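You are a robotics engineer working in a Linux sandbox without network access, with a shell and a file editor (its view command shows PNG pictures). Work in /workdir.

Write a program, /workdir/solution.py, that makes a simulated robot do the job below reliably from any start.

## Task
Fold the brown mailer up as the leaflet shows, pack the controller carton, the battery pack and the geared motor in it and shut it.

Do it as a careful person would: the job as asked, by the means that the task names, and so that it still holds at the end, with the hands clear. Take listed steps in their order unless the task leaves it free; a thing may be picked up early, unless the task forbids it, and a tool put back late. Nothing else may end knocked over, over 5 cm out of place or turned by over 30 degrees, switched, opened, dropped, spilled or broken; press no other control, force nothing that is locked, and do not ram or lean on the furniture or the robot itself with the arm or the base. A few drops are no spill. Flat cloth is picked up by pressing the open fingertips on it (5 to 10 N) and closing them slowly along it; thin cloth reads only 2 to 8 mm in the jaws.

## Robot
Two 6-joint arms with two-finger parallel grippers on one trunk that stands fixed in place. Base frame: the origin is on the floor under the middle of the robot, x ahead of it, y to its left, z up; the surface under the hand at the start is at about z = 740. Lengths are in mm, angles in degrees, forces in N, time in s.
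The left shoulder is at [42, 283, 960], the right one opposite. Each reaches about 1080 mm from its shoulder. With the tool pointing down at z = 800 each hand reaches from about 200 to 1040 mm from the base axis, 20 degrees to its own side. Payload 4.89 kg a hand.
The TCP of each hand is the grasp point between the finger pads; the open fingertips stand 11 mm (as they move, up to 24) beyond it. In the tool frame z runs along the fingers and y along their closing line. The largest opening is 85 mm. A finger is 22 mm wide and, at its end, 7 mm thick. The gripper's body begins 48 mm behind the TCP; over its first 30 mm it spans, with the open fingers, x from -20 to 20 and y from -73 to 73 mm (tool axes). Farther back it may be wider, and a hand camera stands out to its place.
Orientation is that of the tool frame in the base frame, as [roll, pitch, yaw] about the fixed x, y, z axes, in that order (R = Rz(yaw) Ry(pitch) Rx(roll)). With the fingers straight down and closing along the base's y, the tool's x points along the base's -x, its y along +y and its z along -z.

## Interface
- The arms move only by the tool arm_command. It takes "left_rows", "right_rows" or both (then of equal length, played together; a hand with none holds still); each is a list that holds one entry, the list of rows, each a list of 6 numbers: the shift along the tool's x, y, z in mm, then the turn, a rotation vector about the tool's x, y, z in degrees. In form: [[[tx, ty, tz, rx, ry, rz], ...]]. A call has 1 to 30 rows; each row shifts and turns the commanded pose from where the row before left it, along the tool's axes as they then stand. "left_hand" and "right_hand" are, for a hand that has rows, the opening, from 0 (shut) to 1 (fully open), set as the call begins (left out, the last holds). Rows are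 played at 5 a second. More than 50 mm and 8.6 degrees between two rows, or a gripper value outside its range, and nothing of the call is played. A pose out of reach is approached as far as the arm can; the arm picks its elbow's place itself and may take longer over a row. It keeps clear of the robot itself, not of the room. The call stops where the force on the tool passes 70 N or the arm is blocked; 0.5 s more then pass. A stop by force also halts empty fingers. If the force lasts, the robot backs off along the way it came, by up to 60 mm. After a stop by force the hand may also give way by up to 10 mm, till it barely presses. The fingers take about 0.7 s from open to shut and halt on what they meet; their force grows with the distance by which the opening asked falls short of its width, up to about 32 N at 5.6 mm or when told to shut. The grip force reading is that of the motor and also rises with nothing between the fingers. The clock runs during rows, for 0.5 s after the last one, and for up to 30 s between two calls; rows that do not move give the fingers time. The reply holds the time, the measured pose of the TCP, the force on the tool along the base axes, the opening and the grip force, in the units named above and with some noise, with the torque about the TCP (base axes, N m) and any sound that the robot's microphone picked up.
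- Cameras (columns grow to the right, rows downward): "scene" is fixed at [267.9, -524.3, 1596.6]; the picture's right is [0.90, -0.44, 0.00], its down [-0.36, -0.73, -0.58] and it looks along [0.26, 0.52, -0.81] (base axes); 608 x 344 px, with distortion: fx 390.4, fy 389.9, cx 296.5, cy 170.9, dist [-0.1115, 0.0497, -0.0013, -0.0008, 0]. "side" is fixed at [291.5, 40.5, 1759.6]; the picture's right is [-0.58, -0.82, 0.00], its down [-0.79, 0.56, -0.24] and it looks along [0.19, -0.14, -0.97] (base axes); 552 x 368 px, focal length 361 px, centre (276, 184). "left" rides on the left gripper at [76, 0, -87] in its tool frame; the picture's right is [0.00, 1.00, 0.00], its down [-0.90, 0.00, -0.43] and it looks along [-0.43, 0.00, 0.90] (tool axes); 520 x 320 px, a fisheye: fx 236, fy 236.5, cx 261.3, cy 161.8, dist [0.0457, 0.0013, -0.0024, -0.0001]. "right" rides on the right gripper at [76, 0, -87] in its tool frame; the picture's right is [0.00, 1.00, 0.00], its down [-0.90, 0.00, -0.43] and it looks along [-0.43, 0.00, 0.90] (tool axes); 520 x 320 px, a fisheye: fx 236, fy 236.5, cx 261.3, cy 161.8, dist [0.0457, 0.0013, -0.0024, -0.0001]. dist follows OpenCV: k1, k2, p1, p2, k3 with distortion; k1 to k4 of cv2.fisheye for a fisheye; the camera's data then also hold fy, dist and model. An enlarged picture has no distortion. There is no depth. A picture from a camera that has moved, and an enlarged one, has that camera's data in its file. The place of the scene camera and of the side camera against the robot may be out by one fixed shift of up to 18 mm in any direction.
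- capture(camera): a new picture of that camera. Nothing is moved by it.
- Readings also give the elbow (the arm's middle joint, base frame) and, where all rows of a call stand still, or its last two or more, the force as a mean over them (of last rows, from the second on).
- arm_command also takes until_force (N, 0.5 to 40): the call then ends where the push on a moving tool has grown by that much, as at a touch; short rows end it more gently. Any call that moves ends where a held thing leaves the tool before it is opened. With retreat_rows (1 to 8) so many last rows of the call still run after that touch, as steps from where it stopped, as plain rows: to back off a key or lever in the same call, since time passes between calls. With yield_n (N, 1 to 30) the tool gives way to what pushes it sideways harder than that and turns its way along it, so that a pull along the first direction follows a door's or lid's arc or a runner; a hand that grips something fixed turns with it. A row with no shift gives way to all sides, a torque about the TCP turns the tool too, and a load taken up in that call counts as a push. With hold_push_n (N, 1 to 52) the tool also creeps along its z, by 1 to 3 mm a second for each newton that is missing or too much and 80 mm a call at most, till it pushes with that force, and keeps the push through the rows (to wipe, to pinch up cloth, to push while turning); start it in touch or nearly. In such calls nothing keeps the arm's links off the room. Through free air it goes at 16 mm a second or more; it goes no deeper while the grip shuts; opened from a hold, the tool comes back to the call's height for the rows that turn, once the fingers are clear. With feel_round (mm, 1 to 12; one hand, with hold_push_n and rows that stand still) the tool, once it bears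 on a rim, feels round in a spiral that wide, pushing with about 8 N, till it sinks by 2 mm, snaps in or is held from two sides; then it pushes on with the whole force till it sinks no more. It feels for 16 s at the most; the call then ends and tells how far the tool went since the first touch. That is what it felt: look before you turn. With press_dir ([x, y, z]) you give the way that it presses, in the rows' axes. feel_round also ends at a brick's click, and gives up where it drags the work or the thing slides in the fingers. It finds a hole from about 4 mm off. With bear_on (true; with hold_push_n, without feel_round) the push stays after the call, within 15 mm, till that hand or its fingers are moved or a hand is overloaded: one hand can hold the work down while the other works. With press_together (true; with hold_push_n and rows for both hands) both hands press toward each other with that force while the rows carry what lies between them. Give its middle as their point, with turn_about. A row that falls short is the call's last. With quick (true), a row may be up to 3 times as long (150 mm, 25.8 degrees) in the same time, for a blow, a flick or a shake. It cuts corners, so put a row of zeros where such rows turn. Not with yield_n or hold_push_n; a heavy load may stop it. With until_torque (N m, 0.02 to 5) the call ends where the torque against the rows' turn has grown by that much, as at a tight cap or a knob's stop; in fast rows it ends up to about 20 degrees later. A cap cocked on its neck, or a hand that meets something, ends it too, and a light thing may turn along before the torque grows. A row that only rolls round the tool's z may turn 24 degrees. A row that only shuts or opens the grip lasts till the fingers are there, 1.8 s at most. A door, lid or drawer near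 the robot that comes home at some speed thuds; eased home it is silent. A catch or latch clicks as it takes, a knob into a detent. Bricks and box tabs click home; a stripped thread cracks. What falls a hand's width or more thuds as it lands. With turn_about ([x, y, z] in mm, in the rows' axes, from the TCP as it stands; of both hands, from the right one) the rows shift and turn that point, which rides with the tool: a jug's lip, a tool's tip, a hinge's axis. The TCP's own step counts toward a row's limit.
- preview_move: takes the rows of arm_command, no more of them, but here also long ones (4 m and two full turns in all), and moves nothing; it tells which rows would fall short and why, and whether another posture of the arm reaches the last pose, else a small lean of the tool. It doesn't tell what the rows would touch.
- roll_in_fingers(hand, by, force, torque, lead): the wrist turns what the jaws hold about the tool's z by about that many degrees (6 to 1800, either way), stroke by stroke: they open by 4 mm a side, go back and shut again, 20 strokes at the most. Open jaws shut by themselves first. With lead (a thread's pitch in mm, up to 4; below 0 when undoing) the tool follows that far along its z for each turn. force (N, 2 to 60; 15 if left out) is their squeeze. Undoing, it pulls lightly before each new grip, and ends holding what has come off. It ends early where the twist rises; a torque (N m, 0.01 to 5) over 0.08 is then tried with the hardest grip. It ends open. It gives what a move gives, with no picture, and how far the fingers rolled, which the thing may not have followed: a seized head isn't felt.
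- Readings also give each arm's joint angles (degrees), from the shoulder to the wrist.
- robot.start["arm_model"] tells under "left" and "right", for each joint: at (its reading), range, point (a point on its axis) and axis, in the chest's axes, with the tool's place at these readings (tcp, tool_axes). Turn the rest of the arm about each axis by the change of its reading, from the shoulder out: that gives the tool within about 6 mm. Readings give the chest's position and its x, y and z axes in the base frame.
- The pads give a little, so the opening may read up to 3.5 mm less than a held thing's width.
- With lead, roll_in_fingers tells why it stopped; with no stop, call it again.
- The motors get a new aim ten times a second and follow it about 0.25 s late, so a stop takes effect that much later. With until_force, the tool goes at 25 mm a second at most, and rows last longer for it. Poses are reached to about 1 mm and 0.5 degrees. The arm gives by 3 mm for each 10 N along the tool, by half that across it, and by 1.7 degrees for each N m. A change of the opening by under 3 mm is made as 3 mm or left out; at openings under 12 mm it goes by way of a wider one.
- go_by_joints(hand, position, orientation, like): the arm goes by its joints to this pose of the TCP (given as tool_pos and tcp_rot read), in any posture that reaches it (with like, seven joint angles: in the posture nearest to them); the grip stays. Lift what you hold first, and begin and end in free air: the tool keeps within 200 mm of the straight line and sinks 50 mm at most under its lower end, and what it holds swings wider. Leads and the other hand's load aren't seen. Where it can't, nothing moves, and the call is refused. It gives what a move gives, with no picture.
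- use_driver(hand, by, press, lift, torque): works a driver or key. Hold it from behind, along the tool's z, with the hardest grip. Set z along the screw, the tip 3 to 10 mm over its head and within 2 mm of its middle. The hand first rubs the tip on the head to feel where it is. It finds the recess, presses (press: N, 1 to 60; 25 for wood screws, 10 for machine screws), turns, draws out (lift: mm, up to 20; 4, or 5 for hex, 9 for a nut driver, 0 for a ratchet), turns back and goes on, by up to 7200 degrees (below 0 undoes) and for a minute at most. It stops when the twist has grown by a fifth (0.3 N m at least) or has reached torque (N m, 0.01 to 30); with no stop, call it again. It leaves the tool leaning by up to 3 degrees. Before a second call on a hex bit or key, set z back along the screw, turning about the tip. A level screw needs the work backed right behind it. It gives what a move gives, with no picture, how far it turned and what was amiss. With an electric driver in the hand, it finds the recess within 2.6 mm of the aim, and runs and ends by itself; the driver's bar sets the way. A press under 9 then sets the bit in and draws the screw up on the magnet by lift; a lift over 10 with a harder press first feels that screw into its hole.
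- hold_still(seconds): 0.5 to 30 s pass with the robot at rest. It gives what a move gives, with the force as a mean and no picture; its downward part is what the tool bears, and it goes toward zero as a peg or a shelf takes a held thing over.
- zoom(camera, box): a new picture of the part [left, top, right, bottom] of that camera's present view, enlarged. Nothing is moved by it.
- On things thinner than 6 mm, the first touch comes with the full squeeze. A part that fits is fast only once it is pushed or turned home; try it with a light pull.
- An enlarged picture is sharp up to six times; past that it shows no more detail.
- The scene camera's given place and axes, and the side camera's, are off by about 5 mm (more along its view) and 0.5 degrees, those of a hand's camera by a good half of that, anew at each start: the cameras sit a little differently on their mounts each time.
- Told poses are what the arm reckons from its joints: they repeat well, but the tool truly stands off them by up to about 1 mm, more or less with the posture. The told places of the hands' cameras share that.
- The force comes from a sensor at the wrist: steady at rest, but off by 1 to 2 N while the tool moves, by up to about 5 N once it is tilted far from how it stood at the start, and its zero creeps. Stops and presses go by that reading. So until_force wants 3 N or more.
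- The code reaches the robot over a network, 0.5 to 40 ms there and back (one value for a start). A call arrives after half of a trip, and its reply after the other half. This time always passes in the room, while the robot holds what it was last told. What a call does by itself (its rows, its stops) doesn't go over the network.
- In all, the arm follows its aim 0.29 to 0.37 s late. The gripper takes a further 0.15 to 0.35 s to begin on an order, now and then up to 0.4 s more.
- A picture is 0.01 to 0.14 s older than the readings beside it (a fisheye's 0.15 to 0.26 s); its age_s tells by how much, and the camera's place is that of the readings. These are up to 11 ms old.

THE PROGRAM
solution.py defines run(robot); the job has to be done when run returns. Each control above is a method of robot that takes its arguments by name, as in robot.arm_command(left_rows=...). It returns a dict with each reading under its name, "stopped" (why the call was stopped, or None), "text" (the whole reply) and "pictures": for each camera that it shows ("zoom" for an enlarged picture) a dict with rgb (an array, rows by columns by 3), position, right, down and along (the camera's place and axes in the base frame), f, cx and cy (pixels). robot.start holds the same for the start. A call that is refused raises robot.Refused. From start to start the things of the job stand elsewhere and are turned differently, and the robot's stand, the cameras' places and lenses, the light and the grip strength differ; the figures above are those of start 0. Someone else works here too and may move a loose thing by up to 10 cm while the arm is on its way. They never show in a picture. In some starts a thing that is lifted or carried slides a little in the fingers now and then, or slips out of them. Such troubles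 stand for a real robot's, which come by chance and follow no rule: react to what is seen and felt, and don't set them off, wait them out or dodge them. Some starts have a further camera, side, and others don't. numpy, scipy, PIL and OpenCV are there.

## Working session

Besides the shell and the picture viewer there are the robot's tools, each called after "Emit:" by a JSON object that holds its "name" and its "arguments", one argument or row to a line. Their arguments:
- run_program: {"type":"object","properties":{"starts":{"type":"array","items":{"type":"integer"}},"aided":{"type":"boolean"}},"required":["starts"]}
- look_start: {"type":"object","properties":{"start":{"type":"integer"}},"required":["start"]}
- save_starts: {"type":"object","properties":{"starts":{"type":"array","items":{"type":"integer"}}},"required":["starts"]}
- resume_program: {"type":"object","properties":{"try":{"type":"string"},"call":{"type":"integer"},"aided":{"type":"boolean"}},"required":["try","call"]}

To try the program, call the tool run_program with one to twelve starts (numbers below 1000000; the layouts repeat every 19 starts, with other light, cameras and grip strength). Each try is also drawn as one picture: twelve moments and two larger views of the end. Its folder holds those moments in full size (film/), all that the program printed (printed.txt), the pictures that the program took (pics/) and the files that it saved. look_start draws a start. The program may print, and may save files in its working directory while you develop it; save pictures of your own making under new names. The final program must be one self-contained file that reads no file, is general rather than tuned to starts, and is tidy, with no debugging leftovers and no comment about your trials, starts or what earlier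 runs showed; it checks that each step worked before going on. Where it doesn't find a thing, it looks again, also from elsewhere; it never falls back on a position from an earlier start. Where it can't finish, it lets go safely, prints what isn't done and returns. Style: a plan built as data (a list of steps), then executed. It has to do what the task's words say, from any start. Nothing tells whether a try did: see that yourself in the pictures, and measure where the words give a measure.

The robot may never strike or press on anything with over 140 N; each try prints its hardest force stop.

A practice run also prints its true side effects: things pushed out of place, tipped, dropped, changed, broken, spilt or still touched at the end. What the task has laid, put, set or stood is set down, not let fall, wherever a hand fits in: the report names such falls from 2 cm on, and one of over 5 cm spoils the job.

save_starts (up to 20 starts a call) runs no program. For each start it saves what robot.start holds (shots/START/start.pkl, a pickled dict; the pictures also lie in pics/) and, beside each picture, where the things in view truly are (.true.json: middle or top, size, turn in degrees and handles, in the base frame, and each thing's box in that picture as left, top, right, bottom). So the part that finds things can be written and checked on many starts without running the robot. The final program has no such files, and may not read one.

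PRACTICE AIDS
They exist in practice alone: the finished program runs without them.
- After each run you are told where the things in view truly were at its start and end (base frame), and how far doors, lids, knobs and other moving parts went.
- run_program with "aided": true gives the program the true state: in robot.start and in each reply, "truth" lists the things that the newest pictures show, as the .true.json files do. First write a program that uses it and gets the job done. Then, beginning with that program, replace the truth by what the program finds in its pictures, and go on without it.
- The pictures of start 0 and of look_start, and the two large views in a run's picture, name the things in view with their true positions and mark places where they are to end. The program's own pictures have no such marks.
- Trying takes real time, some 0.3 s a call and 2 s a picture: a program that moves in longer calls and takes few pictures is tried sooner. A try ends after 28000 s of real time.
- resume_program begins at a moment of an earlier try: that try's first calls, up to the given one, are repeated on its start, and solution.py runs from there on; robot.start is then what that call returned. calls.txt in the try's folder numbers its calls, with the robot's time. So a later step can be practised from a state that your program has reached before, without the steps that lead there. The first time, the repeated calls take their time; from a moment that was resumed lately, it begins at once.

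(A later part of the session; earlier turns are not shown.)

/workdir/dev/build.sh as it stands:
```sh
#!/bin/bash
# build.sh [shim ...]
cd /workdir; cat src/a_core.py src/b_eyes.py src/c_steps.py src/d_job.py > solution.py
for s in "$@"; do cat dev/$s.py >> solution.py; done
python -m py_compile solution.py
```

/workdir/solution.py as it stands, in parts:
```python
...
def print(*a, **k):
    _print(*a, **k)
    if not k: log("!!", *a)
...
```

Emit:
{"name": "resume_program", "arguments": {
  "try": "072_start90417",
  "call": 265,
  "aided": true
}}

```text
start 90417: the program ran to its end; ended at 833 s after 225 calls; force stops 0; side effects: km motor was dropped, not set down; geared motor was let fall 5 cm into its place; picture: runs/080_start90417/film.png
truly, at the start (base frame, mm): brown mailer middle [401.0, -99.0, 741.0], turned -88.0 degrees; controller carton middle [532.0, -337.0, 749.0], turned 23.0 degrees; brown mailer inside top [405.0, -99.0, 743.0], turned -88.0 degrees; battery pack middle [644.0, 273.0, 749.0], turned 14.0 degrees; geared motor middle [453.0, 297.0, 749.0], turned 12.0 degrees; brown mailer right lid wing middle [587.0, -198.0, 741.0], turned to 0.0 degrees (shut 90.0, open 0.0); brown mailer left back ear middle [487.0, 21.0, 741.0], turned to 0.0 degrees (shut 90.0, open 0.0); brown mailer left inner wall middle [394.0, 98.0, 741.0], turned to 0.0 degrees (shut 90.0, open 0.0); brown mailer left lid wing middle [579.0, 14.0, 741.0], turned to 0.0 degrees (shut 90.0, open 0.0); brown mailer left wall top middle [395.0, 63.0, 741.0], turned to 0.0 degrees (shut 90.0, open 0.0); brown mailer right back ear middle [496.0, -212.0, 741.0], turned to 0.0 degrees (shut 90.0, open 0.0); leaflet middle [833.0, -112.0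, 873.0], turned -94.0 degrees; brown mailer left outer wall middle [397.0, 27.0, 741.0], turned to -0.0 degrees (shut 90.0, open 0.0); brown mailer lid middle [583.0, -92.0, 741.0], turned to -0.0 degrees (shut 90.0, open 0.0); brown mailer tuck flap middle [669.0, -89.0, 741.0], turned to -0.0 degrees (shut 90.0, open 0.0); brown mailer back wall middle [493.0, -95.0, 741.0], turned to -0.0 degrees (shut 90.0, open 0.0)
truly, at the end (base frame, mm): brown mailer middle [442.0, -80.0, 741.0], turned -93.0 degrees; controller carton middle [440.0, -126.0, 752.0], turned -3.0 degrees; brown mailer inside top [446.0, -80.0, 743.0], turned -93.0 degrees; battery pack middle [443.0, -27.0, 752.0], turned -5.0 degrees; geared motor middle [442.0, -70.0, 752.0], turned -15.0 degrees; brown mailer right wall top middle [437.0, -170.0, 806.0], turned to 93.4 degrees (shut 90.0, open 0.0); brown mailer left wall top middle [446.0, 10.0, 806.0], turned to 92.0 degrees (shut 90.0, open 0.0); brown mailer right lid wing middle [439.0, -162.0, 780.0], turned to 89.1 degrees (shut 90.0, open 0.0); brown mailer left lid wing middle [446.0, 2.0, 780.0], turned to 89.1 degrees (shut 90.0, open 0.0); brown mailer right outer wall middle [437.0, -173.0, 774.0], turned to 89.6 degrees (shut 90.0, open 0.0); brown mailer left outer wall middle [446.0, 13.0, 774.0], turned to 89.6 degrees (shut 90.0, open 0.0); brown mailer right inner wall middle [438.0, -166.0, 774.0], turned to 86.0 degrees (shut 90.0, open 0.0); brown mailer left inner wall middle [446.0, 6.0, 774.0], turned to 87.4 degrees (shut 90.0, open 0.0); brown mailer lid middle [442.0, -80.0, 804.0], turned to 91.3 degrees (shut 90.0, open 0.0); brown mailer front wall middle [382.0, -77.0, 774.0], turned to 89.3 degrees (shut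 90.0, open 0.0); brown mailer back wall middle [500.0, -83.0, 774.0], turned to 91.0 degrees (shut 90.0, open 0.0)
truly, parts that move: brown mailer right lid wing turns from 90 (shut) to 0 (open) degrees: 0 at the start, 0 to 153.8 on the way, 89.1 at the end; brown mailer left back ear turns from 90 (shut) to 0 (open) degrees: 0 at the start, 0 to 89.5 on the way, 89.5 at the end; brown mailer left inner wall turns from 90 (shut) to 0 (open) degrees: 0 at the start, 0 to 87.4 on the way, 87.4 at the end; brown mailer left lid wing turns from 90 (shut) to 0 (open) degrees: 0 at the start, -0.8 to 149.8 on the way, 89.1 at the end; brown mailer left wall top turns from 90 (shut) to 0 (open) degrees: 0 at the start, 0 to 92.9 on the way, 92 at the end; brown mailer right back ear turns from 90 (shut) to 0 (open) degrees: 0 at the start, 0 to 0 on the way, 0 at the end; brown mailer left outer wall turns from 90 (shut) to 0 (open) degrees: -0 at the start, -0 to 89.6 on the way, 89.6 at the end; brown mailer lid turns from 90 (shut) to 0 (open) degrees: -0 at the start, -38.5 to 91.3 on the way, 91.3 at the end
DROP controller carton -20 -> [ 6. 19.  1.] 752.0 tilt 0 [743.0, 761.0]
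   packed [  6. -48.  -0.] 0 [743.0, 761.0]
DROP battery pack 0 -> [ 4. -1. -2.] 752.0 tilt 0 [743.0, 761.0]
   packed [ 4. 52. -2.] 0 [743.0, 761.0]
DROP geared motor 62 -> [  5.   9. -13.] 752.0 tilt 180 [743.0, 762.0]
   packed [  5.   9. -13.] 180 [743.0, 762.0]
DONE bw=91 fw=90 lbe=87 lfe=87 liw=86 llw=88 low=90 lwt=93 l=91 rbe=87 rfe=87 riw=86 rlw=88 row=90 rwt=93 tf=88
```

```bash
cd /workdir && dev/build.sh && python - <<'EOF'
import ast,re,collections
s=open('solution.py').read(); t=ast.parse(s)
names=[]
for n in ast.walk(t):
    if isinstance(n,(ast.FunctionDef,ast.ClassDef)): names.append(n.name)
    elif isinstance(n,ast.Name) and isinstance(n.ctx,ast.Store): names.append(n.id)
    elif isinstance(n,ast.arg): names.append(n.arg)
    elif isinstance(n,ast.alias): names.append(n.asname or n.name)
cnt=collections.Counter(re.findall(r'\w+',s))
print([n for n in set(names) if cnt[n]<2])
print(len(s.splitlines()), max(map(len,s.splitlines())))
print([ (i+1,l.strip()) for i,l in enumerate(s.splitlines()) if re.search(r'truth|open\(|pickle|log\(|start \d|trial',l)])
EOF
python -m pyflakes solution.py 2>/dev/null; grep -n '#' solution.py | cut -c1-170
```

```text
['run']
1341 128
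[(257, 'self.tint = np.log((self.rgb + 3) / np.median(bright[coolest], axis=0))'), (355, 'for trial in (state + stride * move, state - stride * move):'), (356, 'if (value := score(trial)) > best:'), (357, 'state, best = trial, value'), (417, 'return max((np.r_[place, state[3:]] for place in places), key=lambda trial: overlap(views, trial))'), (460, 'misfit = abs(np.log((np.sort(sides)[::-1] + 0.5) * MAP_STEP / mark.size)).sum()')]
18:TIP = 24.2                                  # shut fingertips beyond the TCP
32:# ---------------------------------------------------------------- geometry
88:            # The wrist can't turn through its back.
117:# ---------------------------------------------------------------- the arms
204:                # Card that only slid off a finger: go on from the row that was cut short.
232:# ---------------------------------------------------------------- pictures
271:# ---------------------------------------------------------------- finding the mailer
313:# A state is one vector: the mailer's x, y and yaw, the angles of its folds, and the errors of the cameras' mounts.
420:# ---------------------------------------------------------------- finding the parts
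422:# In the mailer a part is set down at "y" and then pushed sideways to "berth", give or take "play".
439:# A part is known by one coloured patch. "middle" leads from the patch to the part's middle.
440:# The carton's plain underside is easily mistaken, the more so outside the mailer: its fit starts out with some doubt.
474:            # The print on the carton and the can of the motor tell on which side of the patch the rest lies.
483:# ---------------------------------------------------------------- front and back wall
612:# ---------------------------------------------------------------- ears and side walls
684:    # The inner wall has to rise a little while its tabs slide over the floor.
754:    # The walls now lean in. Pulling the ears up by a few millimetres opens them for the inner wall.
790:# ---------------------------------------------------------------- the parts
792:CLOSEST = 270                               # how near the wrist can come to the arm's first axis at table height
965:# ---------------------------------------------------------------- wings, tuck flap and lid
1087:# ---------------------------------------------------------------- the job
1304:# Each step names the folds that it leaves behind: their angle, and by how much they may be off.
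```

Emit:
{"name": "run_program", "arguments": {
  "starts": [90417,731001,731002,731003,731004,731005,731006,731007,731008,731009,731010,731011]
}}

```text
start 90417: the program ran to its end; ended at 724 s after 430 calls; force stops 0; side effects: none; picture: runs/081_start90417/film.png
truly, at the start (base frame, mm): brown mailer middle [401.0, -99.0, 741.0], turned -88.0 degrees; controller carton middle [532.0, -337.0, 749.0], turned 23.0 degrees; brown mailer inside top [405.0, -99.0, 743.0], turned -88.0 degrees; battery pack middle [644.0, 273.0, 749.0], turned 14.0 degrees; geared motor middle [453.0, 297.0, 749.0], turned 12.0 degrees; brown mailer right lid wing middle [587.0, -198.0, 741.0], turned to 0.0 degrees (shut 90.0, open 0.0); brown mailer left back ear middle [487.0, 21.0, 741.0], turned to 0.0 degrees (shut 90.0, open 0.0); brown mailer left inner wall middle [394.0, 98.0, 741.0], turned to 0.0 degrees (shut 90.0, open 0.0); brown mailer left lid wing middle [579.0, 14.0, 741.0], turned to 0.0 degrees (shut 90.0, open 0.0); brown mailer left wall top middle [395.0, 63.0, 741.0], turned to 0.0 degrees (shut 90.0, open 0.0); brown mailer right back ear middle [496.0, -212.0, 741.0], turned to 0.0 degrees (shut 90.0, open 0.0); leaflet middle [833.0, -112.0, 873.0], turned -94.0 degrees; brown mailer left outer wall middle [397.0, 27.0, 741.0], turned to -0.0 degrees (shut 90.0, open 0.0); brown mailer lid middle [583.0, -92.0, 741.0], turned to -0.0 degrees (shut 90.0, open 0.0); brown mailer tuck flap middle [669.0, -89.0, 741.0], turned to -0.0 degrees (shut 90.0, open 0.0); brown mailer back wall middle [493.0, -95.0, 741.0], turned to -0.0 degrees (shut 90.0, open 0.0)
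truly, at the end (base frame, mm): brown mailer middle [443.0, -76.0, 741.0], turned -92.0 degrees; controller carton middle [444.0, -122.0, 752.0], turned -4.0 degrees; brown mailer inside top [447.0, -76.0, 743.0], turned -92.0 degrees; battery pack middle [449.0, -22.0, 752.0], turned -2.0 degrees; geared motor middle [446.0, -68.0, 752.0], turned -2.0 degrees; brown mailer right wall top middle [440.0, -166.0, 806.0], turned to 93.1 degrees (shut 90.0, open 0.0); brown mailer left wall top middle [446.0, 14.0, 806.0], turned to 91.2 degrees (shut 90.0, open 0.0); brown mailer right lid wing middle [441.0, -158.0, 780.0], turned to 89.3 degrees (shut 90.0, open 0.0); brown mailer left lid wing middle [447.0, 6.0, 780.0], turned to 89.1 degrees (shut 90.0, open 0.0); brown mailer right outer wall middle [440.0, -169.0, 774.0], turned to 89.6 degrees (shut 90.0, open 0.0); brown mailer left outer wall middle [447.0, 18.0, 774.0], turned to 89.6 degrees (shut 90.0, open 0.0); brown mailer right inner wall middle [440.0, -162.0, 774.0], turned to 86.3 degrees (shut 90.0, open 0.0); brown mailer left inner wall middle [446.0, 10.0, 774.0], turned to 88.1 degrees (shut 90.0, open 0.0); brown mailer right back ear middle [472.0, -167.0, 772.0], turned to 89.5 degrees (shut 90.0, open 0.0); brown mailer right front ear middle [407.0, -165.0, 773.0], turned to 89.5 degrees (shut 90.0, open 0.0); brown mailer left front ear middle [413.0, 15.0, 773.0], turned to 89.5 degrees (shut 90.0, open 0.0)
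truly, parts that move: brown mailer right lid wing turns from 90 (shut) to 0 (open) degrees: 0 at the start, -0.4 to 154.7 on the way, 89.3 at the end; brown mailer left back ear turns from 90 (shut) to 0 (open) degrees: 0 at the start, -1.2 to 147.1 on the way, 89.5 at the end; brown mailer left inner wall turns from 90 (shut) to 0 (open) degrees: 0 at the start, 0 to 109.2 on the way, 88.1 at the end; brown mailer left lid wing turns from 90 (shut) to 0 (open) degrees: 0 at the start, -0.8 to 152.4 on the way, 89.1 at the end; brown mailer left wall top turns from 90 (shut) to 0 (open) degrees: 0 at the start, 0 to 96.7 on the way, 91.2 at the end; brown mailer right back ear turns from 90 (shut) to 0 (open) degrees: 0 at the start, -1.2 to 148.9 on the way, 89.5 at the end; brown mailer left outer wall turns from 90 (shut) to 0 (open) degrees: -0 at the start, -0.2 to 90.4 on the way, 89.6 at the end; brown mailer lid turns from 90 (shut) to 0 (open) degrees: -0 at the start, -54.4 to 91.2 on the way, 91.2 at the end
clear the way: the controller carton is not in the jaws
The mailer is packed and shut.

start 731001: the program ran to its end; ended at 688 s after 408 calls; force stops 0; side effects: none; picture: runs/081_start731001/film.png
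truly, at the start (base frame, mm): brown mailer middle [481.0, 49.0, 741.0], turned -126.0 degrees; controller carton middle [640.0, -241.0, 749.0], turned -90.0 degrees; brown mailer inside top [484.0, 47.0, 743.0], turned -126.0 degrees; battery pack middle [524.0, 345.0, 749.0], turned 177.0 degrees; geared motor middle [618.0, 357.0, 749.0], turned 171.0 degrees; brown mailer right lid wing middle [566.0, -143.0, 741.0], turned to 0.0 degrees (shut 90.0, open 0.0); brown mailer tuck flap middle [697.0, -108.0, 741.0], turned to -0.0 degrees (shut 90.0, open 0.0); brown mailer lid middle [628.0, -57.0, 741.0], turned to -0.0 degrees (shut 90.0, open 0.0); brown mailer right back ear middle [485.0, -98.0, 741.0], turned to 0.0 degrees (shut 90.0, open 0.0); brown mailer back wall middle [555.0, -4.0, 741.0], turned to -0.0 degrees (shut 90.0, open 0.0); brown mailer left lid wing middle [690.0, 28.0, 741.0], turned to 0.0 degrees (shut 90.0, open 0.0); leaflet middle [899.0, -30.0, 873.0], turned -90.0 degrees; brown mailer right outer wall middle [407.0, -53.0, 741.0], turned to -0.0 degrees (shut 90.0, open 0.0); brown mailer right wall top middle [386.0, -82.0, 741.0], turned to 0.0 degrees (shut 90.0, open 0.0); brown mailer right inner wall middle [365.0, -110.0, 741.0], turned to 0.0 degrees (shut 90.0, open 0.0); brown mailer left back ear middle [622.0, 91.0, 741.0], turned to 0.0 degrees (shut 90.0, open 0.0)
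truly, at the end (base frame, mm): brown mailer middle [446.0, 39.0, 741.0], turned -89.0 degrees; controller carton middle [446.0, -9.0, 752.0], turned 0.0 degrees; brown mailer inside top [450.0, 39.0, 743.0], turned -89.0 degrees; battery pack middle [446.0, 93.0, 752.0], turned -178.0 degrees; geared motor middle [446.0, 47.0, 752.0], turned -179.0 degrees; brown mailer right wall top middle [448.0, -51.0, 806.0], turned to 92.8 degrees (shut 90.0, open 0.0); brown mailer left wall top middle [444.0, 129.0, 806.0], turned to 91.6 degrees (shut 90.0, open 0.0); brown mailer right lid wing middle [449.0, -43.0, 780.0], turned to 89.1 degrees (shut 90.0, open 0.0); brown mailer left lid wing middle [445.0, 122.0, 780.0], turned to 89.1 degrees (shut 90.0, open 0.0); brown mailer right outer wall middle [448.0, -54.0, 774.0], turned to 89.6 degrees (shut 90.0, open 0.0); brown mailer left outer wall middle [444.0, 133.0, 774.0], turned to 89.6 degrees (shut 90.0, open 0.0); brown mailer right inner wall middle [448.0, -47.0, 774.0], turned to 86.6 degrees (shut 90.0, open 0.0); brown mailer left inner wall middle [444.0, 126.0, 774.0], turned to 87.8 degrees (shut 90.0, open 0.0); brown mailer right front ear middle [415.0, -52.0, 773.0], turned to 89.5 degrees (shut 90.0, open 0.0); brown mailer right back ear middle [480.0, -50.0, 772.0], turned to 89.5 degrees (shut 90.0, open 0.0); brown mailer left front ear middle [411.0, 128.0, 773.0], turned to 89.5 degrees (shut 90.0, open 0.0)
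truly, parts that move: brown mailer right lid wing turns from 90 (shut) to 0 (open) degrees: 0 at the start, 0 to 152.4 on the way, 89.1 at the end; brown mailer tuck flap turns from 90 (shut) to 0 (open) degrees: -0 at the start, -32.5 to 111.9 on the way, 88.5 at the end; brown mailer lid turns from 90 (shut) to 0 (open) degrees: -0 at the start, -50.3 to 91.1 on the way, 91.1 at the end; brown mailer right back ear turns from 90 (shut) to 0 (open) degrees: 0 at the start, -1.4 to 146.1 on the way, 89.5 at the end; brown mailer back wall turns from 90 (shut) to 0 (open) degrees: -0 at the start, -0.2 to 135.5 on the way, 91.2 at the end; brown mailer left lid wing turns from 90 (shut) to 0 (open) degrees: 0 at the start, -0.4 to 152.8 on the way, 89.1 at the end; brown mailer right outer wall turns from 90 (shut) to 0 (open) degrees: -0 at the start, -0 to 90.4 on the way, 89.6 at the end; brown mailer right wall top turns from 90 (shut) to 0 (open) degrees: 0 at the start, 0 to 99.5 on the way, 92.8 at the end
The mailer is packed and shut.

start 731002: the program ran to its end; ended at 674 s after 409 calls; force stops 0; side effects: none; picture: runs/081_start731002/film.png
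truly, at the start (base frame, mm): brown mailer middle [401.0, -99.0, 741.0], turned -88.0 degrees; controller carton middle [532.0, -337.0, 749.0], turned 23.0 degrees; brown mailer inside top [405.0, -98.0, 743.0], turned -88.0 degrees; battery pack middle [644.0, 274.0, 749.0], turned 14.0 degrees; geared motor middle [453.0, 297.0, 749.0], turned 12.0 degrees; brown mailer right lid wing middle [587.0, -198.0, 741.0], turned to 0.0 degrees (shut 90.0, open 0.0); brown mailer right back ear middle [496.0, -211.0, 741.0], turned to 0.0 degrees (shut 90.0, open 0.0); brown mailer right inner wall middle [409.0, -296.0, 741.0], turned to 0.0 degrees (shut 90.0, open 0.0); brown mailer right wall top middle [408.0, -260.0, 741.0], turned to 0.0 degrees (shut 90.0, open 0.0); brown mailer right outer wall middle [406.0, -224.0, 741.0], turned to -0.0 degrees (shut 90.0, open 0.0); brown mailer lid middle [583.0, -92.0, 741.0], turned to -0.0 degrees (shut 90.0, open 0.0); leaflet middle [833.0, -112.0, 873.0], turned -94.0 degrees; brown mailer tuck flap middle [669.0, -89.0, 741.0], turned to -0.0 degrees (shut 90.0, open 0.0); brown mailer back wall middle [493.0, -95.0, 741.0], turned to -0.0 degrees (shut 90.0, open 0.0); brown mailer left lid wing middle [579.0, 14.0, 741.0], turned to 0.0 degrees (shut 90.0, open 0.0); brown mailer right front ear middle [316.0, -218.0, 741.0], turned to -0.0 degrees (shut 90.0, open 0.0)
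truly, at the end (base frame, mm): brown mailer middle [447.0, -78.0, 741.0], turned -89.0 degrees; controller carton middle [448.0, -127.0, 752.0], turned 0.0 degrees; brown mailer inside top [451.0, -78.0, 743.0], turned -89.0 degrees; battery pack middle [450.0, -25.0, 752.0], turned 2.0 degrees; geared motor middle [449.0, -72.0, 752.0], turned 1.0 degrees; brown mailer right wall top middle [448.0, -169.0, 806.0], turned to 93.0 degrees (shut 90.0, open 0.0); brown mailer left wall top middle [446.0, 12.0, 806.0], turned to 92.0 degrees (shut 90.0, open 0.0); brown mailer right lid wing middle [449.0, -161.0, 780.0], turned to 89.1 degrees (shut 90.0, open 0.0); brown mailer left lid wing middle [447.0, 4.0, 780.0], turned to 89.1 degrees (shut 90.0, open 0.0); brown mailer right outer wall middle [448.0, -172.0, 774.0], turned to 89.6 degrees (shut 90.0, open 0.0); brown mailer left outer wall middle [446.0, 15.0, 774.0], turned to 89.6 degrees (shut 90.0, open 0.0); brown mailer right inner wall middle [448.0, -165.0, 774.0], turned to 86.3 degrees (shut 90.0, open 0.0); brown mailer left inner wall middle [446.0, 8.0, 774.0], turned to 87.4 degrees (shut 90.0, open 0.0); brown mailer right front ear middle [415.0, -169.0, 773.0], turned to 89.5 degrees (shut 90.0, open 0.0); brown mailer left front ear middle [413.0, 11.0, 773.0], turned to 89.5 degrees (shut 90.0, open 0.0); brown mailer right back ear middle [480.0, -168.0, 772.0], turned to 89.5 degrees (shut 90.0, open 0.0)
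truly, parts that move: brown mailer right lid wing turns from 90 (shut) to 0 (open) degrees: 0 at the start, 0 to 151.7 on the way, 89.1 at the end; brown mailer right back ear turns from 90 (shut) to 0 (open) degrees: 0 at the start, -1.1 to 149.5 on the way, 89.5 at the end; brown mailer right inner wall turns from 90 (shut) to 0 (open) degrees: 0 at the start, 0 to 108 on the way, 86.3 at the end; brown mailer right wall top turns from 90 (shut) to 0 (open) degrees: 0 at the start, 0 to 99.6 on the way, 93 at the end; brown mailer right outer wall turns from 90 (shut) to 0 (open) degrees: -0 at the start, -0 to 90.4 on the way, 89.6 at the end; brown mailer lid turns from 90 (shut) to 0 (open) degrees: -0 at the start, -54.7 to 91.2 on the way, 91.2 at the end; brown mailer tuck flap turns from 90 (shut) to 0 (open) degrees: -0 at the start, -32.4 to 111.2 on the way, 88.4 at the end; brown mailer back wall turns from 90 (shut) to 0 (open) degrees: -0 at the start, -0.2 to 136.5 on the way, 91.1 at the end
The mailer is packed and shut.

start 731003: the program ran to its end; ended at 688 s after 408 calls; force stops 0; side effects: none; picture: runs/081_start731003/film.png
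truly, at the start (base frame, mm): brown mailer middle [326.0, 4.0, 741.0], turned -79.0 degrees; controller carton middle [531.0, -316.0, 749.0], turned 46.0 degrees; brown mailer inside top [330.0, 5.0, 743.0], turned -79.0 degrees; battery pack middle [575.0, 194.0, 749.0], turned -70.0 degrees; geared motor middle [594.0, 318.0, 749.0], turned 18.0 degrees; leaflet middle [785.0, -73.0, 873.0], turned -93.0 degrees; brown mailer left lid wing middle [485.0, 143.0, 741.0], turned to 0.0 degrees (shut 90.0, open 0.0); brown mailer tuck flap middle [589.0, 55.0, 741.0], turned to -0.0 degrees (shut 90.0, open 0.0); brown mailer right lid wing middle [525.0, -66.0, 741.0], turned to 0.0 degrees (shut 90.0, open 0.0); brown mailer lid middle [504.0, 38.0, 741.0], turned to -0.0 degrees (shut 90.0, open 0.0); brown mailer right back ear middle [437.0, -93.0, 741.0], turned to 0.0 degrees (shut 90.0, open 0.0); brown mailer left back ear middle [393.0, 135.0, 741.0], turned to 0.0 degrees (shut 90.0, open 0.0); brown mailer right inner wall middle [363.0, -189.0, 741.0], turned to 0.0 degrees (shut 90.0, open 0.0)
truly, at the end (base frame, mm): brown mailer middle [453.0, 0.0, 741.0], turned -88.0 degrees; controller carton middle [457.0, -47.0, 752.0], turned 1.0 degrees; brown mailer inside top [457.0, 0.0, 743.0], turned -88.0 degrees; battery pack middle [459.0, 55.0, 752.0], turned 3.0 degrees; geared motor middle [456.0, 9.0, 752.0], turned 2.0 degrees; brown mailer right wall top middle [455.0, -90.0, 806.0], turned to 92.8 degrees (shut 90.0, open 0.0); brown mailer left wall top middle [450.0, 91.0, 806.0], turned to 93.0 degrees (shut 90.0, open 0.0); brown mailer right lid wing middle [456.0, -82.0, 780.0], turned to 89.1 degrees (shut 90.0, open 0.0); brown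 mailer left lid wing middle [451.0, 83.0, 780.0], turned to 89.1 degrees (shut 90.0, open 0.0); brown mailer right outer wall middle [455.0, -93.0, 774.0], turned to 89.6 degrees (shut 90.0, open 0.0); brown mailer left outer wall middle [450.0, 94.0, 774.0], turned to 89.6 degrees (shut 90.0, open 0.0); brown mailer right inner wall middle [455.0, -86.0, 774.0], turned to 86.6 degrees (shut 90.0, open 0.0); brown mailer left inner wall middle [451.0, 87.0, 774.0], turned to 86.4 degrees (shut 90.0, open 0.0); brown mailer right front ear middle [422.0, -91.0, 773.0], turned to 89.5 degrees (shut 90.0, open 0.0); brown mailer left back ear middle [483.0, 91.0, 772.0], turned to 89.5 degrees (shut 90.0, open 0.0); brown mailer left front ear middle [417.0, 90.0, 773.0], turned to 89.5 degrees (shut 90.0, open 0.0)
truly, parts that move: brown mailer left lid wing turns from 90 (shut) to 0 (open) degrees: 0 at the start, 0 to 154 on the way, 89.1 at the end; brown mailer tuck flap turns from 90 (shut) to 0 (open) degrees: -0 at the start, -31.6 to 111.2 on the way, 88.5 at the end; brown mailer right lid wing turns from 90 (shut) to 0 (open) degrees: 0 at the start, 0 to 152.7 on the way, 89.1 at the end; brown mailer lid turns from 90 (shut) to 0 (open) degrees: -0 at the start, -54.9 to 91.1 on the way, 91.1 at the end; brown mailer right back ear turns from 90 (shut) to 0 (open) degrees: 0 at the start, -3 to 148 on the way, 89.5 at the end; brown mailer left back ear turns from 90 (shut) to 0 (open) degrees: 0 at the start, -1.1 to 150.4 on the way, 89.5 at the end; brown mailer right inner wall turns from 90 (shut) to 0 (open) degrees: 0 at the start, 0 to 108 on the way, 86.6 at the end; brown mailer right wall top turns from 90 (shut) to 0 (open) degrees: 0 at the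 start, 0 to 99.3 on the way, 92.8 at the end
The mailer is packed and shut.

start 731004: the program ran to its end; ended at 685 s after 387 calls; force stops 1, the hardest at 70 N; side effects: none; picture: runs/081_start731004/film.png
truly, at the start (base frame, mm): brown mailer middle [360.0, 31.0, 741.0], turned -108.0 degrees; controller carton middle [416.0, -311.0, 749.0], turned 142.0 degrees; brown mailer inside top [363.0, 30.0, 743.0], turned -108.0 degrees; battery pack middle [534.0, 186.0, 749.0], turned 161.0 degrees; geared motor middle [345.0, 326.0, 749.0], turned 52.0 degrees; brown mailer right lid wing middle [501.0, -125.0, 741.0], turned to 0.0 degrees (shut 90.0, open 0.0); brown mailer tuck flap middle [615.0, -49.0, 741.0], turned to -0.0 degrees (shut 90.0, open 0.0); leaflet middle [783.0, -31.0, 873.0], turned -92.0 degrees; brown mailer lid middle [533.0, -23.0, 741.0], turned to -0.0 degrees (shut 90.0, open 0.0); brown mailer right back ear middle [410.0, -107.0, 741.0], turned to 0.0 degrees (shut 90.0, open 0.0); brown mailer back wall middle [447.0, 4.0, 741.0], turned to -0.0 degrees (shut 90.0, open 0.0); brown mailer left lid wing middle [565.0, 78.0, 741.0], turned to 0.0 degrees (shut 90.0, open 0.0); brown mailer right outer wall middle [322.0, -89.0, 741.0], turned to -0.0 degrees (shut 90.0, open 0.0); brown mailer right wall top middle [311.0, -123.0, 741.0], turned to 0.0 degrees (shut 90.0, open 0.0); brown mailer left back ear middle [481.0, 115.0, 741.0], turned to 0.0 degrees (shut 90.0, open 0.0); brown mailer right inner wall middle [300.0, -157.0, 741.0], turned to 0.0 degrees (shut 90.0, open 0.0)
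truly, at the end (base frame, mm): brown mailer middle [417.0, 41.0, 741.0], turned -75.0 degrees; controller carton middle [416.0, -311.0, 749.0], turned 142.0 degrees; brown mailer inside top [421.0, 42.0, 743.0], turned -75.0 degrees; battery pack middle [520.0, 315.0, 749.0], turned 161.0 degrees; geared motor middle [345.0, 326.0, 749.0], turned 52.0 degrees; brown mailer left lid wing middle [508.0, 176.0, 843.0], turned to -0.6 degrees (shut 90.0, open 0.0); brown mailer tuck flap middle [595.0, 90.0, 902.0], turned to 0.9 degrees (shut 90.0, open 0.0); brown mailer left inner wall middle [390.0, 139.0, 808.0], turned to 60.6 degrees (shut 90.0, open 0.0); brown mailer left wall top middle [382.0, 169.0, 795.0], turned to 51.2 degrees (shut 90.0, open 0.0); brown mailer right lid wing middle [564.0, -29.0, 843.0], turned to 0.0 degrees (shut 90.0, open 0.0); brown mailer lid middle [535.0, 73.0, 842.0], turned to -26.7 degrees (shut 90.0, open 0.0); brown mailer left back ear middle [436.0, 141.0, 780.0], turned to 85.6 degrees (shut 90.0, open 0.0); brown mailer right front ear middle [405.0, -60.0, 777.0], turned to 80.6 degrees (shut 90.0, open 0.0); brown mailer right back ear middle [487.0, -40.0, 779.0], turned to 76.8 degrees (shut 90.0, open 0.0); brown mailer left outer wall middle [387.0, 151.0, 767.0], turned to 50.8 degrees (shut 90.0, open 0.0); brown mailer left front ear middle [356.0, 119.0, 777.0], turned to 86.0 degrees (shut 90.0, open 0.0)
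truly, parts that move: brown mailer right lid wing turns from 90 (shut) to 0 (open) degrees: 0 at the start, 0 to 0.1 on the way, 0 at the end; brown mailer tuck flap turns from 90 (shut) to 0 (open) degrees: -0 at the start, -32.5 to 89.6 on the way, 0.9 at the end; brown mailer lid turns from 90 (shut) to 0 (open) degrees: -0 at the start, -51.8 to 25 on the way, -26.7 at the end; brown mailer right back ear turns from 90 (shut) to 0 (open) degrees: 0 at the start, -1.2 to 147.6 on the way, 76.8 at the end; brown mailer back wall turns from 90 (shut) to 0 (open) degrees: -0 at the start, -0.2 to 136.6 on the way, 70.4 at the end; brown mailer left lid wing turns from 90 (shut) to 0 (open) degrees: 0 at the start, -0.8 to 0.1 on the way, -0.6 at the end; brown mailer right outer wall turns from 90 (shut) to 0 (open) degrees: -0 at the start, -0 to 18.5 on the way, 3.4 at the end; brown mailer right wall top turns from 90 (shut) to 0 (open) degrees: 0 at the start, 0 to 0.8 on the way, 0.5 at the end
lock the left side wall: the left outer wall stands at 52 degrees
lock the left side wall: the left wall top stands at 48 degrees
lock the left side wall: the left inner wall stands at 48 degrees
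lock the left side wall: the back wall stands at 71 degrees
lock the left side wall: stopped in row 8 (left hand): the force on the tool passed its limit at 70 N (the readings are from after the stop); the commanded pose is now the measured one
lock the left side wall: the left outer wall stands at 50 degrees
lock the left side wall: the left wall top stands at 8 degrees
lock the left side wall: the left inner wall stands at 9 degrees
lock the left side wall: the back wall stands at 71 degrees
lock the left side wall: the side wall does not close over the ears
lock the left side wall: the left outer wall stands at 53 degrees
lock the left side wall: the left wall top stands at 8 degrees
lock the left side wall: the left inner wall stands at 7 degrees
lock the left side wall: the back wall stands at 71 degrees
lock the left side wall: the side wall does not close over the ears
lock the left side wall: the left outer wall stands at 52 degrees
lock the left side wall: the left wall top stands at 46 degrees
lock the left side wall: the left inner wall stands at 43 degrees
lock the left side wall: the back wall stands at 71 degrees
lock the left side wall: the side wall does not close over the ears
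lock the left side wall: the left outer wall stands at 51 degrees
lock the left side wall: the left wall top stands at 55 degrees
lock the left side wall: the left inner wall stands at 50 degrees
lock the left side wall: the back wall stands at 69 degrees
Stopped: 5 attempts have failed. Not done: lock the left side wall, press the left tabs home, lock the right side wall, press the right tabs home, pack the controller carton, pack the battery pack, pack the geared motor, check the contents, fold the left wing in, fold the right wing in, fold the tuck flap, shut the lid, press the lid home.

start 731005: the program ran to its end; ended at 715 s after 430 calls; force stops 0; side effects: none; picture: runs/081_start731005/film.png
truly, at the start (base frame, mm): brown mailer middle [385.0, 22.0, 741.0], turned -96.0 degrees; controller carton middle [288.0, -405.0, 749.0], turned -59.0 degrees; brown mailer inside top [389.0, 21.0, 743.0], turned -96.0 degrees; battery pack middle [252.0, 204.0, 749.0], turned 89.0 degrees; geared motor middle [421.0, 338.0, 749.0], turned -106.0 degrees; brown mailer left inner wall middle [407.0, 217.0, 741.0], turned to 0.0 degrees (shut 90.0, open 0.0); brown mailer left wall top middle [403.0, 182.0, 741.0], turned to 0.0 degrees (shut 90.0, open 0.0); brown mailer right lid wing middle [554.0, -104.0, 741.0], turned to 0.0 degrees (shut 90.0, open 0.0); brown mailer left back ear middle [488.0, 127.0, 741.0], turned to 0.0 degrees (shut 90.0, open 0.0); brown mailer left lid wing middle [578.0, 107.0, 741.0], turned to 0.0 degrees (shut 90.0, open 0.0); brown mailer right back ear middle [462.0, -104.0, 741.0], turned to 0.0 degrees (shut 90.0, open 0.0); brown mailer left outer wall middle [399.0, 147.0, 741.0], turned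 to -0.0 degrees (shut 90.0, open 0.0); leaflet middle [787.0, -78.0, 873.0], turned -94.0 degrees; brown mailer lid middle [566.0, 1.0, 741.0], turned to -0.0 degrees (shut 90.0, open 0.0); brown mailer right wall top middle [367.0, -139.0, 741.0], turned to 0.0 degrees (shut 90.0, open 0.0); brown mailer right inner wall middle [363.0, -174.0, 741.0], turned to 0.0 degrees (shut 90.0, open 0.0)
truly, at the end (base frame, mm): brown mailer middle [452.0, 18.0, 741.0], turned -90.0 degrees; brown mailer inside top [456.0, 18.0, 743.0], turned -90.0 degrees; battery pack middle [453.0, 71.0, 752.0], turned -179.0 degrees; geared motor middle [454.0, 25.0, 752.0], turned -180.0 degrees; brown mailer right wall top middle [452.0, -73.0, 806.0], turned to 93.0 degrees (shut 90.0, open 0.0); brown mailer left wall top middle [452.0, 108.0, 806.0], turned to 92.4 degrees (shut 90.0, open 0.0); brown mailer right lid wing middle [453.0, -65.0, 780.0], turned to 89.6 degrees (shut 90.0, open 0.0); brown mailer left lid wing middle [453.0, 100.0, 780.0], turned to 89.1 degrees (shut 90.0, open 0.0); brown mailer right outer wall middle [452.0, -76.0, 774.0], turned to 89.6 degrees (shut 90.0, open 0.0); brown mailer left outer wall middle [452.0, 111.0, 774.0], turned to 89.6 degrees (shut 90.0, open 0.0); brown mailer right inner wall middle [452.0, -69.0, 774.0], turned to 86.4 degrees (shut 90.0, open 0.0); brown mailer left inner wall middle [452.0, 104.0, 774.0], turned to 87.0 degrees (shut 90.0, open 0.0); brown mailer right front ear middle [419.0, -73.0, 773.0], turned to 89.5 degrees (shut 90.0, open 0.0); brown mailer right back ear middle [484.0, -73.0, 772.0], turned to 89.5 degrees (shut 90.0, open 0.0); brown mailer left front ear middle [419.0, 108.0, 773.0],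 turned to 89.5 degrees (shut 90.0, open 0.0); brown mailer left back ear middle [484.0, 108.0, 772.0], turned to 89.5 degrees (shut 90.0, open 0.0)
truly, parts that move: brown mailer left inner wall turns from 90 (shut) to 0 (open) degrees: 0 at the start, 0 to 110.3 on the way, 87 at the end; brown mailer left wall top turns from 90 (shut) to 0 (open) degrees: 0 at the start, 0 to 99.3 on the way, 92.4 at the end; brown mailer right lid wing turns from 90 (shut) to 0 (open) degrees: 0 at the start, 0 to 155.1 on the way, 89.6 at the end; brown mailer left back ear turns from 90 (shut) to 0 (open) degrees: 0 at the start, -1.8 to 148.2 on the way, 89.5 at the end; brown mailer left lid wing turns from 90 (shut) to 0 (open) degrees: 0 at the start, 0 to 151.3 on the way, 89.1 at the end; brown mailer right back ear turns from 90 (shut) to 0 (open) degrees: 0 at the start, -1.3 to 149 on the way, 89.5 at the end; brown mailer left outer wall turns from 90 (shut) to 0 (open) degrees: -0 at the start, -0.2 to 90.4 on the way, 89.6 at the end; brown mailer lid turns from 90 (shut) to 0 (open) degrees: -0 at the start, -54.9 to 91.2 on the way, 91.2 at the end
pack the battery pack: the battery pack is not in the jaws
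The mailer is packed and shut.

start 731006: the program ran to its end; ended at 778 s after 451 calls; force stops 0; side effects: none; picture: runs/081_start731006/film.png
truly, at the start (base frame, mm): brown mailer middle [381.0, -74.0, 741.0], turned -90.0 degrees; controller carton middle [560.0, -345.0, 749.0], turned 125.0 degrees; brown mailer inside top [385.0, -74.0, 743.0], turned -90.0 degrees; battery pack middle [342.0, 295.0, 749.0], turned -75.0 degrees; geared motor middle [551.0, 264.0, 749.0], turned 178.0 degrees; brown mailer right lid wing middle [564.0, -179.0, 741.0], turned to 0.0 degrees (shut 90.0, open 0.0); brown mailer right back ear middle [472.0, -189.0, 741.0], turned to 0.0 degrees (shut 90.0, open 0.0); brown mailer lid middle [563.0, -72.0, 741.0], turned to -0.0 degrees (shut 90.0, open 0.0); brown mailer back wall middle [473.0, -73.0, 741.0], turned to -0.0 degrees (shut 90.0, open 0.0); brown mailer right outer wall middle [382.0, -200.0, 741.0], turned to -0.0 degrees (shut 90.0, open 0.0); brown mailer right wall top middle [382.0, -236.0, 741.0], turned to 0.0 degrees (shut 90.0, open 0.0); brown mailer right inner wall middle [383.0, -271.0, 741.0], turned to 0.0 degrees (shut 90.0, open 0.0); brown mailer tuck flap middle [649.0, -72.0, 741.0], turned to -0.0 degrees (shut 90.0, open 0.0); brown mailer left lid wing middle [562.0, 34.0, 741.0], turned to 0.0 degrees (shut 90.0, open 0.0); brown mailer left inner wall middle [380.0, 123.0, 741.0], turned to 0.0 degrees (shut 90.0, open 0.0); brown mailer right front ear middle [292.0, -191.0, 741.0], turned to -0.0 degrees (shut 90.0, open 0.0)
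truly, at the end (base frame, mm): brown mailer middle [459.0, -62.0, 741.0], turned -93.0 degrees; controller carton middle [464.0, -109.0, 752.0], turned 176.0 degrees; brown mailer inside top [463.0, -62.0, 743.0], turned -93.0 degrees; battery pack middle [474.0, -7.0, 752.0], turned -2.0 degrees; geared motor middle [463.0, -53.0, 752.0], turned 177.0 degrees; brown mailer right wall top middle [455.0, -152.0, 806.0], turned to 93.3 degrees (shut 90.0, open 0.0); brown mailer left wall top middle [464.0, 28.0, 806.0], turned to 91.9 degrees (shut 90.0, open 0.0); brown mailer right lid wing middle [456.0, -144.0, 780.0], turned to 90.0 degrees (shut 90.0, open 0.0); brown mailer left lid wing middle [464.0, 21.0, 780.0], turned to 89.1 degrees (shut 90.0, open 0.0); brown mailer right outer wall middle [455.0, -155.0, 774.0], turned to 89.6 degrees (shut 90.0, open 0.0); brown mailer left outer wall middle [464.0, 32.0, 774.0], turned to 89.6 degrees (shut 90.0, open 0.0); brown mailer right inner wall middle [455.0, -148.0, 774.0], turned to 86.1 degrees (shut 90.0, open 0.0); brown mailer left inner wall middle [464.0, 25.0, 774.0], turned to 87.4 degrees (shut 90.0, open 0.0); brown mailer right back ear middle [487.0, -153.0, 772.0], turned to 89.5 degrees (shut 90.0, open 0.0); brown mailer left front ear middle [431.0, 30.0, 773.0], turned to 89.5 degrees (shut 90.0, open 0.0); brown mailer right front ear middle [422.0, -150.0, 773.0], turned to 89.5 degrees (shut 90.0, open 0.0)
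truly, parts that move: brown mailer right lid wing turns from 90 (shut) to 0 (open) degrees: 0 at the start, -0.3 to 155.6 on the way, 90 at the end; brown mailer right back ear turns from 90 (shut) to 0 (open) degrees: 0 at the start, -1.3 to 149 on the way, 89.5 at the end; brown mailer lid turns from 90 (shut) to 0 (open) degrees: -0 at the start, -54.8 to 91.2 on the way, 91.2 at the end; brown mailer back wall turns from 90 (shut) to 0 (open) degrees: -0 at the start, -0.1 to 135.9 on the way, 91.1 at the end; brown mailer right outer wall turns from 90 (shut) to 0 (open) degrees: -0 at the start, -0 to 90.4 on the way, 89.6 at the end; brown mailer right wall top turns from 90 (shut) to 0 (open) degrees: 0 at the start, 0 to 99.2 on the way, 93.3 at the end; brown mailer right inner wall turns from 90 (shut) to 0 (open) degrees: 0 at the start, 0 to 109.6 on the way, 86.1 at the end; brown mailer tuck flap turns from 90 (shut) to 0 (open) degrees: -0 at the start, -32 to 114.1 on the way, 88.5 at the end
crease the left side: the left outer wall stands at 1 degrees
pack the geared motor: stopped in row 2 (left hand): the held thing left the tool; the commanded pose is now the measured one
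pack the geared motor: a finger has come down on the geared motor
The mailer is packed and shut.

start 731007: the program ran to its end; ended at 698 s after 426 calls; force stops 0; side effects: none; picture: runs/081_start731007/film.png
truly, at the start (base frame, mm): brown mailer middle [333.0, 34.0, 741.0], turned -70.0 degrees; controller carton middle [425.0, -404.0, 749.0], turned 143.0 degrees; brown mailer inside top [337.0, 35.0, 743.0], turned -70.0 degrees; battery pack middle [593.0, 305.0, 749.0], turned -45.0 degrees; geared motor middle [298.0, 370.0, 749.0], turned -154.0 degrees; brown mailer right lid wing middle [541.0, -3.0, 741.0], turned to 0.0 degrees (shut 90.0, open 0.0); leaflet middle [780.0, 31.0, 873.0], turned -92.0 degrees; brown mailer right inner wall middle [401.0, -151.0, 741.0], turned to 0.0 degrees (shut 90.0, open 0.0); brown mailer right back ear middle [458.0, -44.0, 741.0], turned to 0.0 degrees (shut 90.0, open 0.0); brown mailer right wall top middle [389.0, -118.0, 741.0], turned to 0.0 degrees (shut 90.0, open 0.0); brown mailer left lid wing middle [468.0, 196.0, 741.0], turned to 0.0 degrees (shut 90.0, open 0.0); brown mailer right outer wall middle [377.0, -84.0, 741.0], turned to -0.0 degrees (shut 90.0, open 0.0); brown mailer tuck flap middle [585.0, 126.0, 741.0], turned to -0.0 degrees (shut 90.0, open 0.0); brown mailer left back ear middle [378.0, 174.0, 741.0], turned to 0.0 degrees (shut 90.0, open 0.0); brown mailer lid middle [504.0, 96.0, 741.0], turned to -0.0 degrees (shut 90.0, open 0.0); brown mailer back wall middle [419.0, 66.0, 741.0], turned to -0.0 degrees (shut 90.0, open 0.0)
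truly, at the end (base frame, mm): brown mailer middle [448.0, 26.0, 741.0], turned -88.0 degrees; brown mailer inside top [452.0, 27.0, 743.0], turned -88.0 degrees; battery pack middle [450.0, 81.0, 752.0], turned 4.0 degrees; geared motor middle [450.0, 34.0, 752.0], turned -177.0 degrees; brown mailer right wall top middle [452.0, -64.0, 806.0], turned to 93.1 degrees (shut 90.0, open 0.0); brown mailer left wall top middle [445.0, 116.0, 806.0], turned to 91.3 degrees (shut 90.0, open 0.0); brown mailer right lid wing middle [453.0, -56.0, 780.0], turned to 89.1 degrees (shut 90.0, open 0.0); brown mailer left lid wing middle [446.0, 109.0, 780.0], turned to 89.1 degrees (shut 90.0, open 0.0); brown mailer right outer wall middle [452.0, -67.0, 774.0], turned to 89.6 degrees (shut 90.0, open 0.0); brown mailer left outer wall middle [445.0, 120.0, 774.0], turned to 89.6 degrees (shut 90.0, open 0.0); brown mailer right inner wall middle [452.0, -60.0, 774.0], turned to 86.2 degrees (shut 90.0, open 0.0); brown mailer right front ear middle [419.0, -65.0, 773.0], turned to 89.5 degrees (shut 90.0, open 0.0); brown mailer left inner wall middle [445.0, 113.0, 774.0], turned to 88.1 degrees (shut 90.0, open 0.0); brown mailer right back ear middle [484.0, -62.0, 772.0], turned to 89.5 degrees (shut 90.0, open 0.0); brown mailer left back ear middle [477.0, 118.0, 772.0], turned to 89.5 degrees (shut 90.0, open 0.0); brown mailer left front ear middle [412.0, 115.0, 773.0], turned to 89.5 degrees (shut 90.0, open 0.0)
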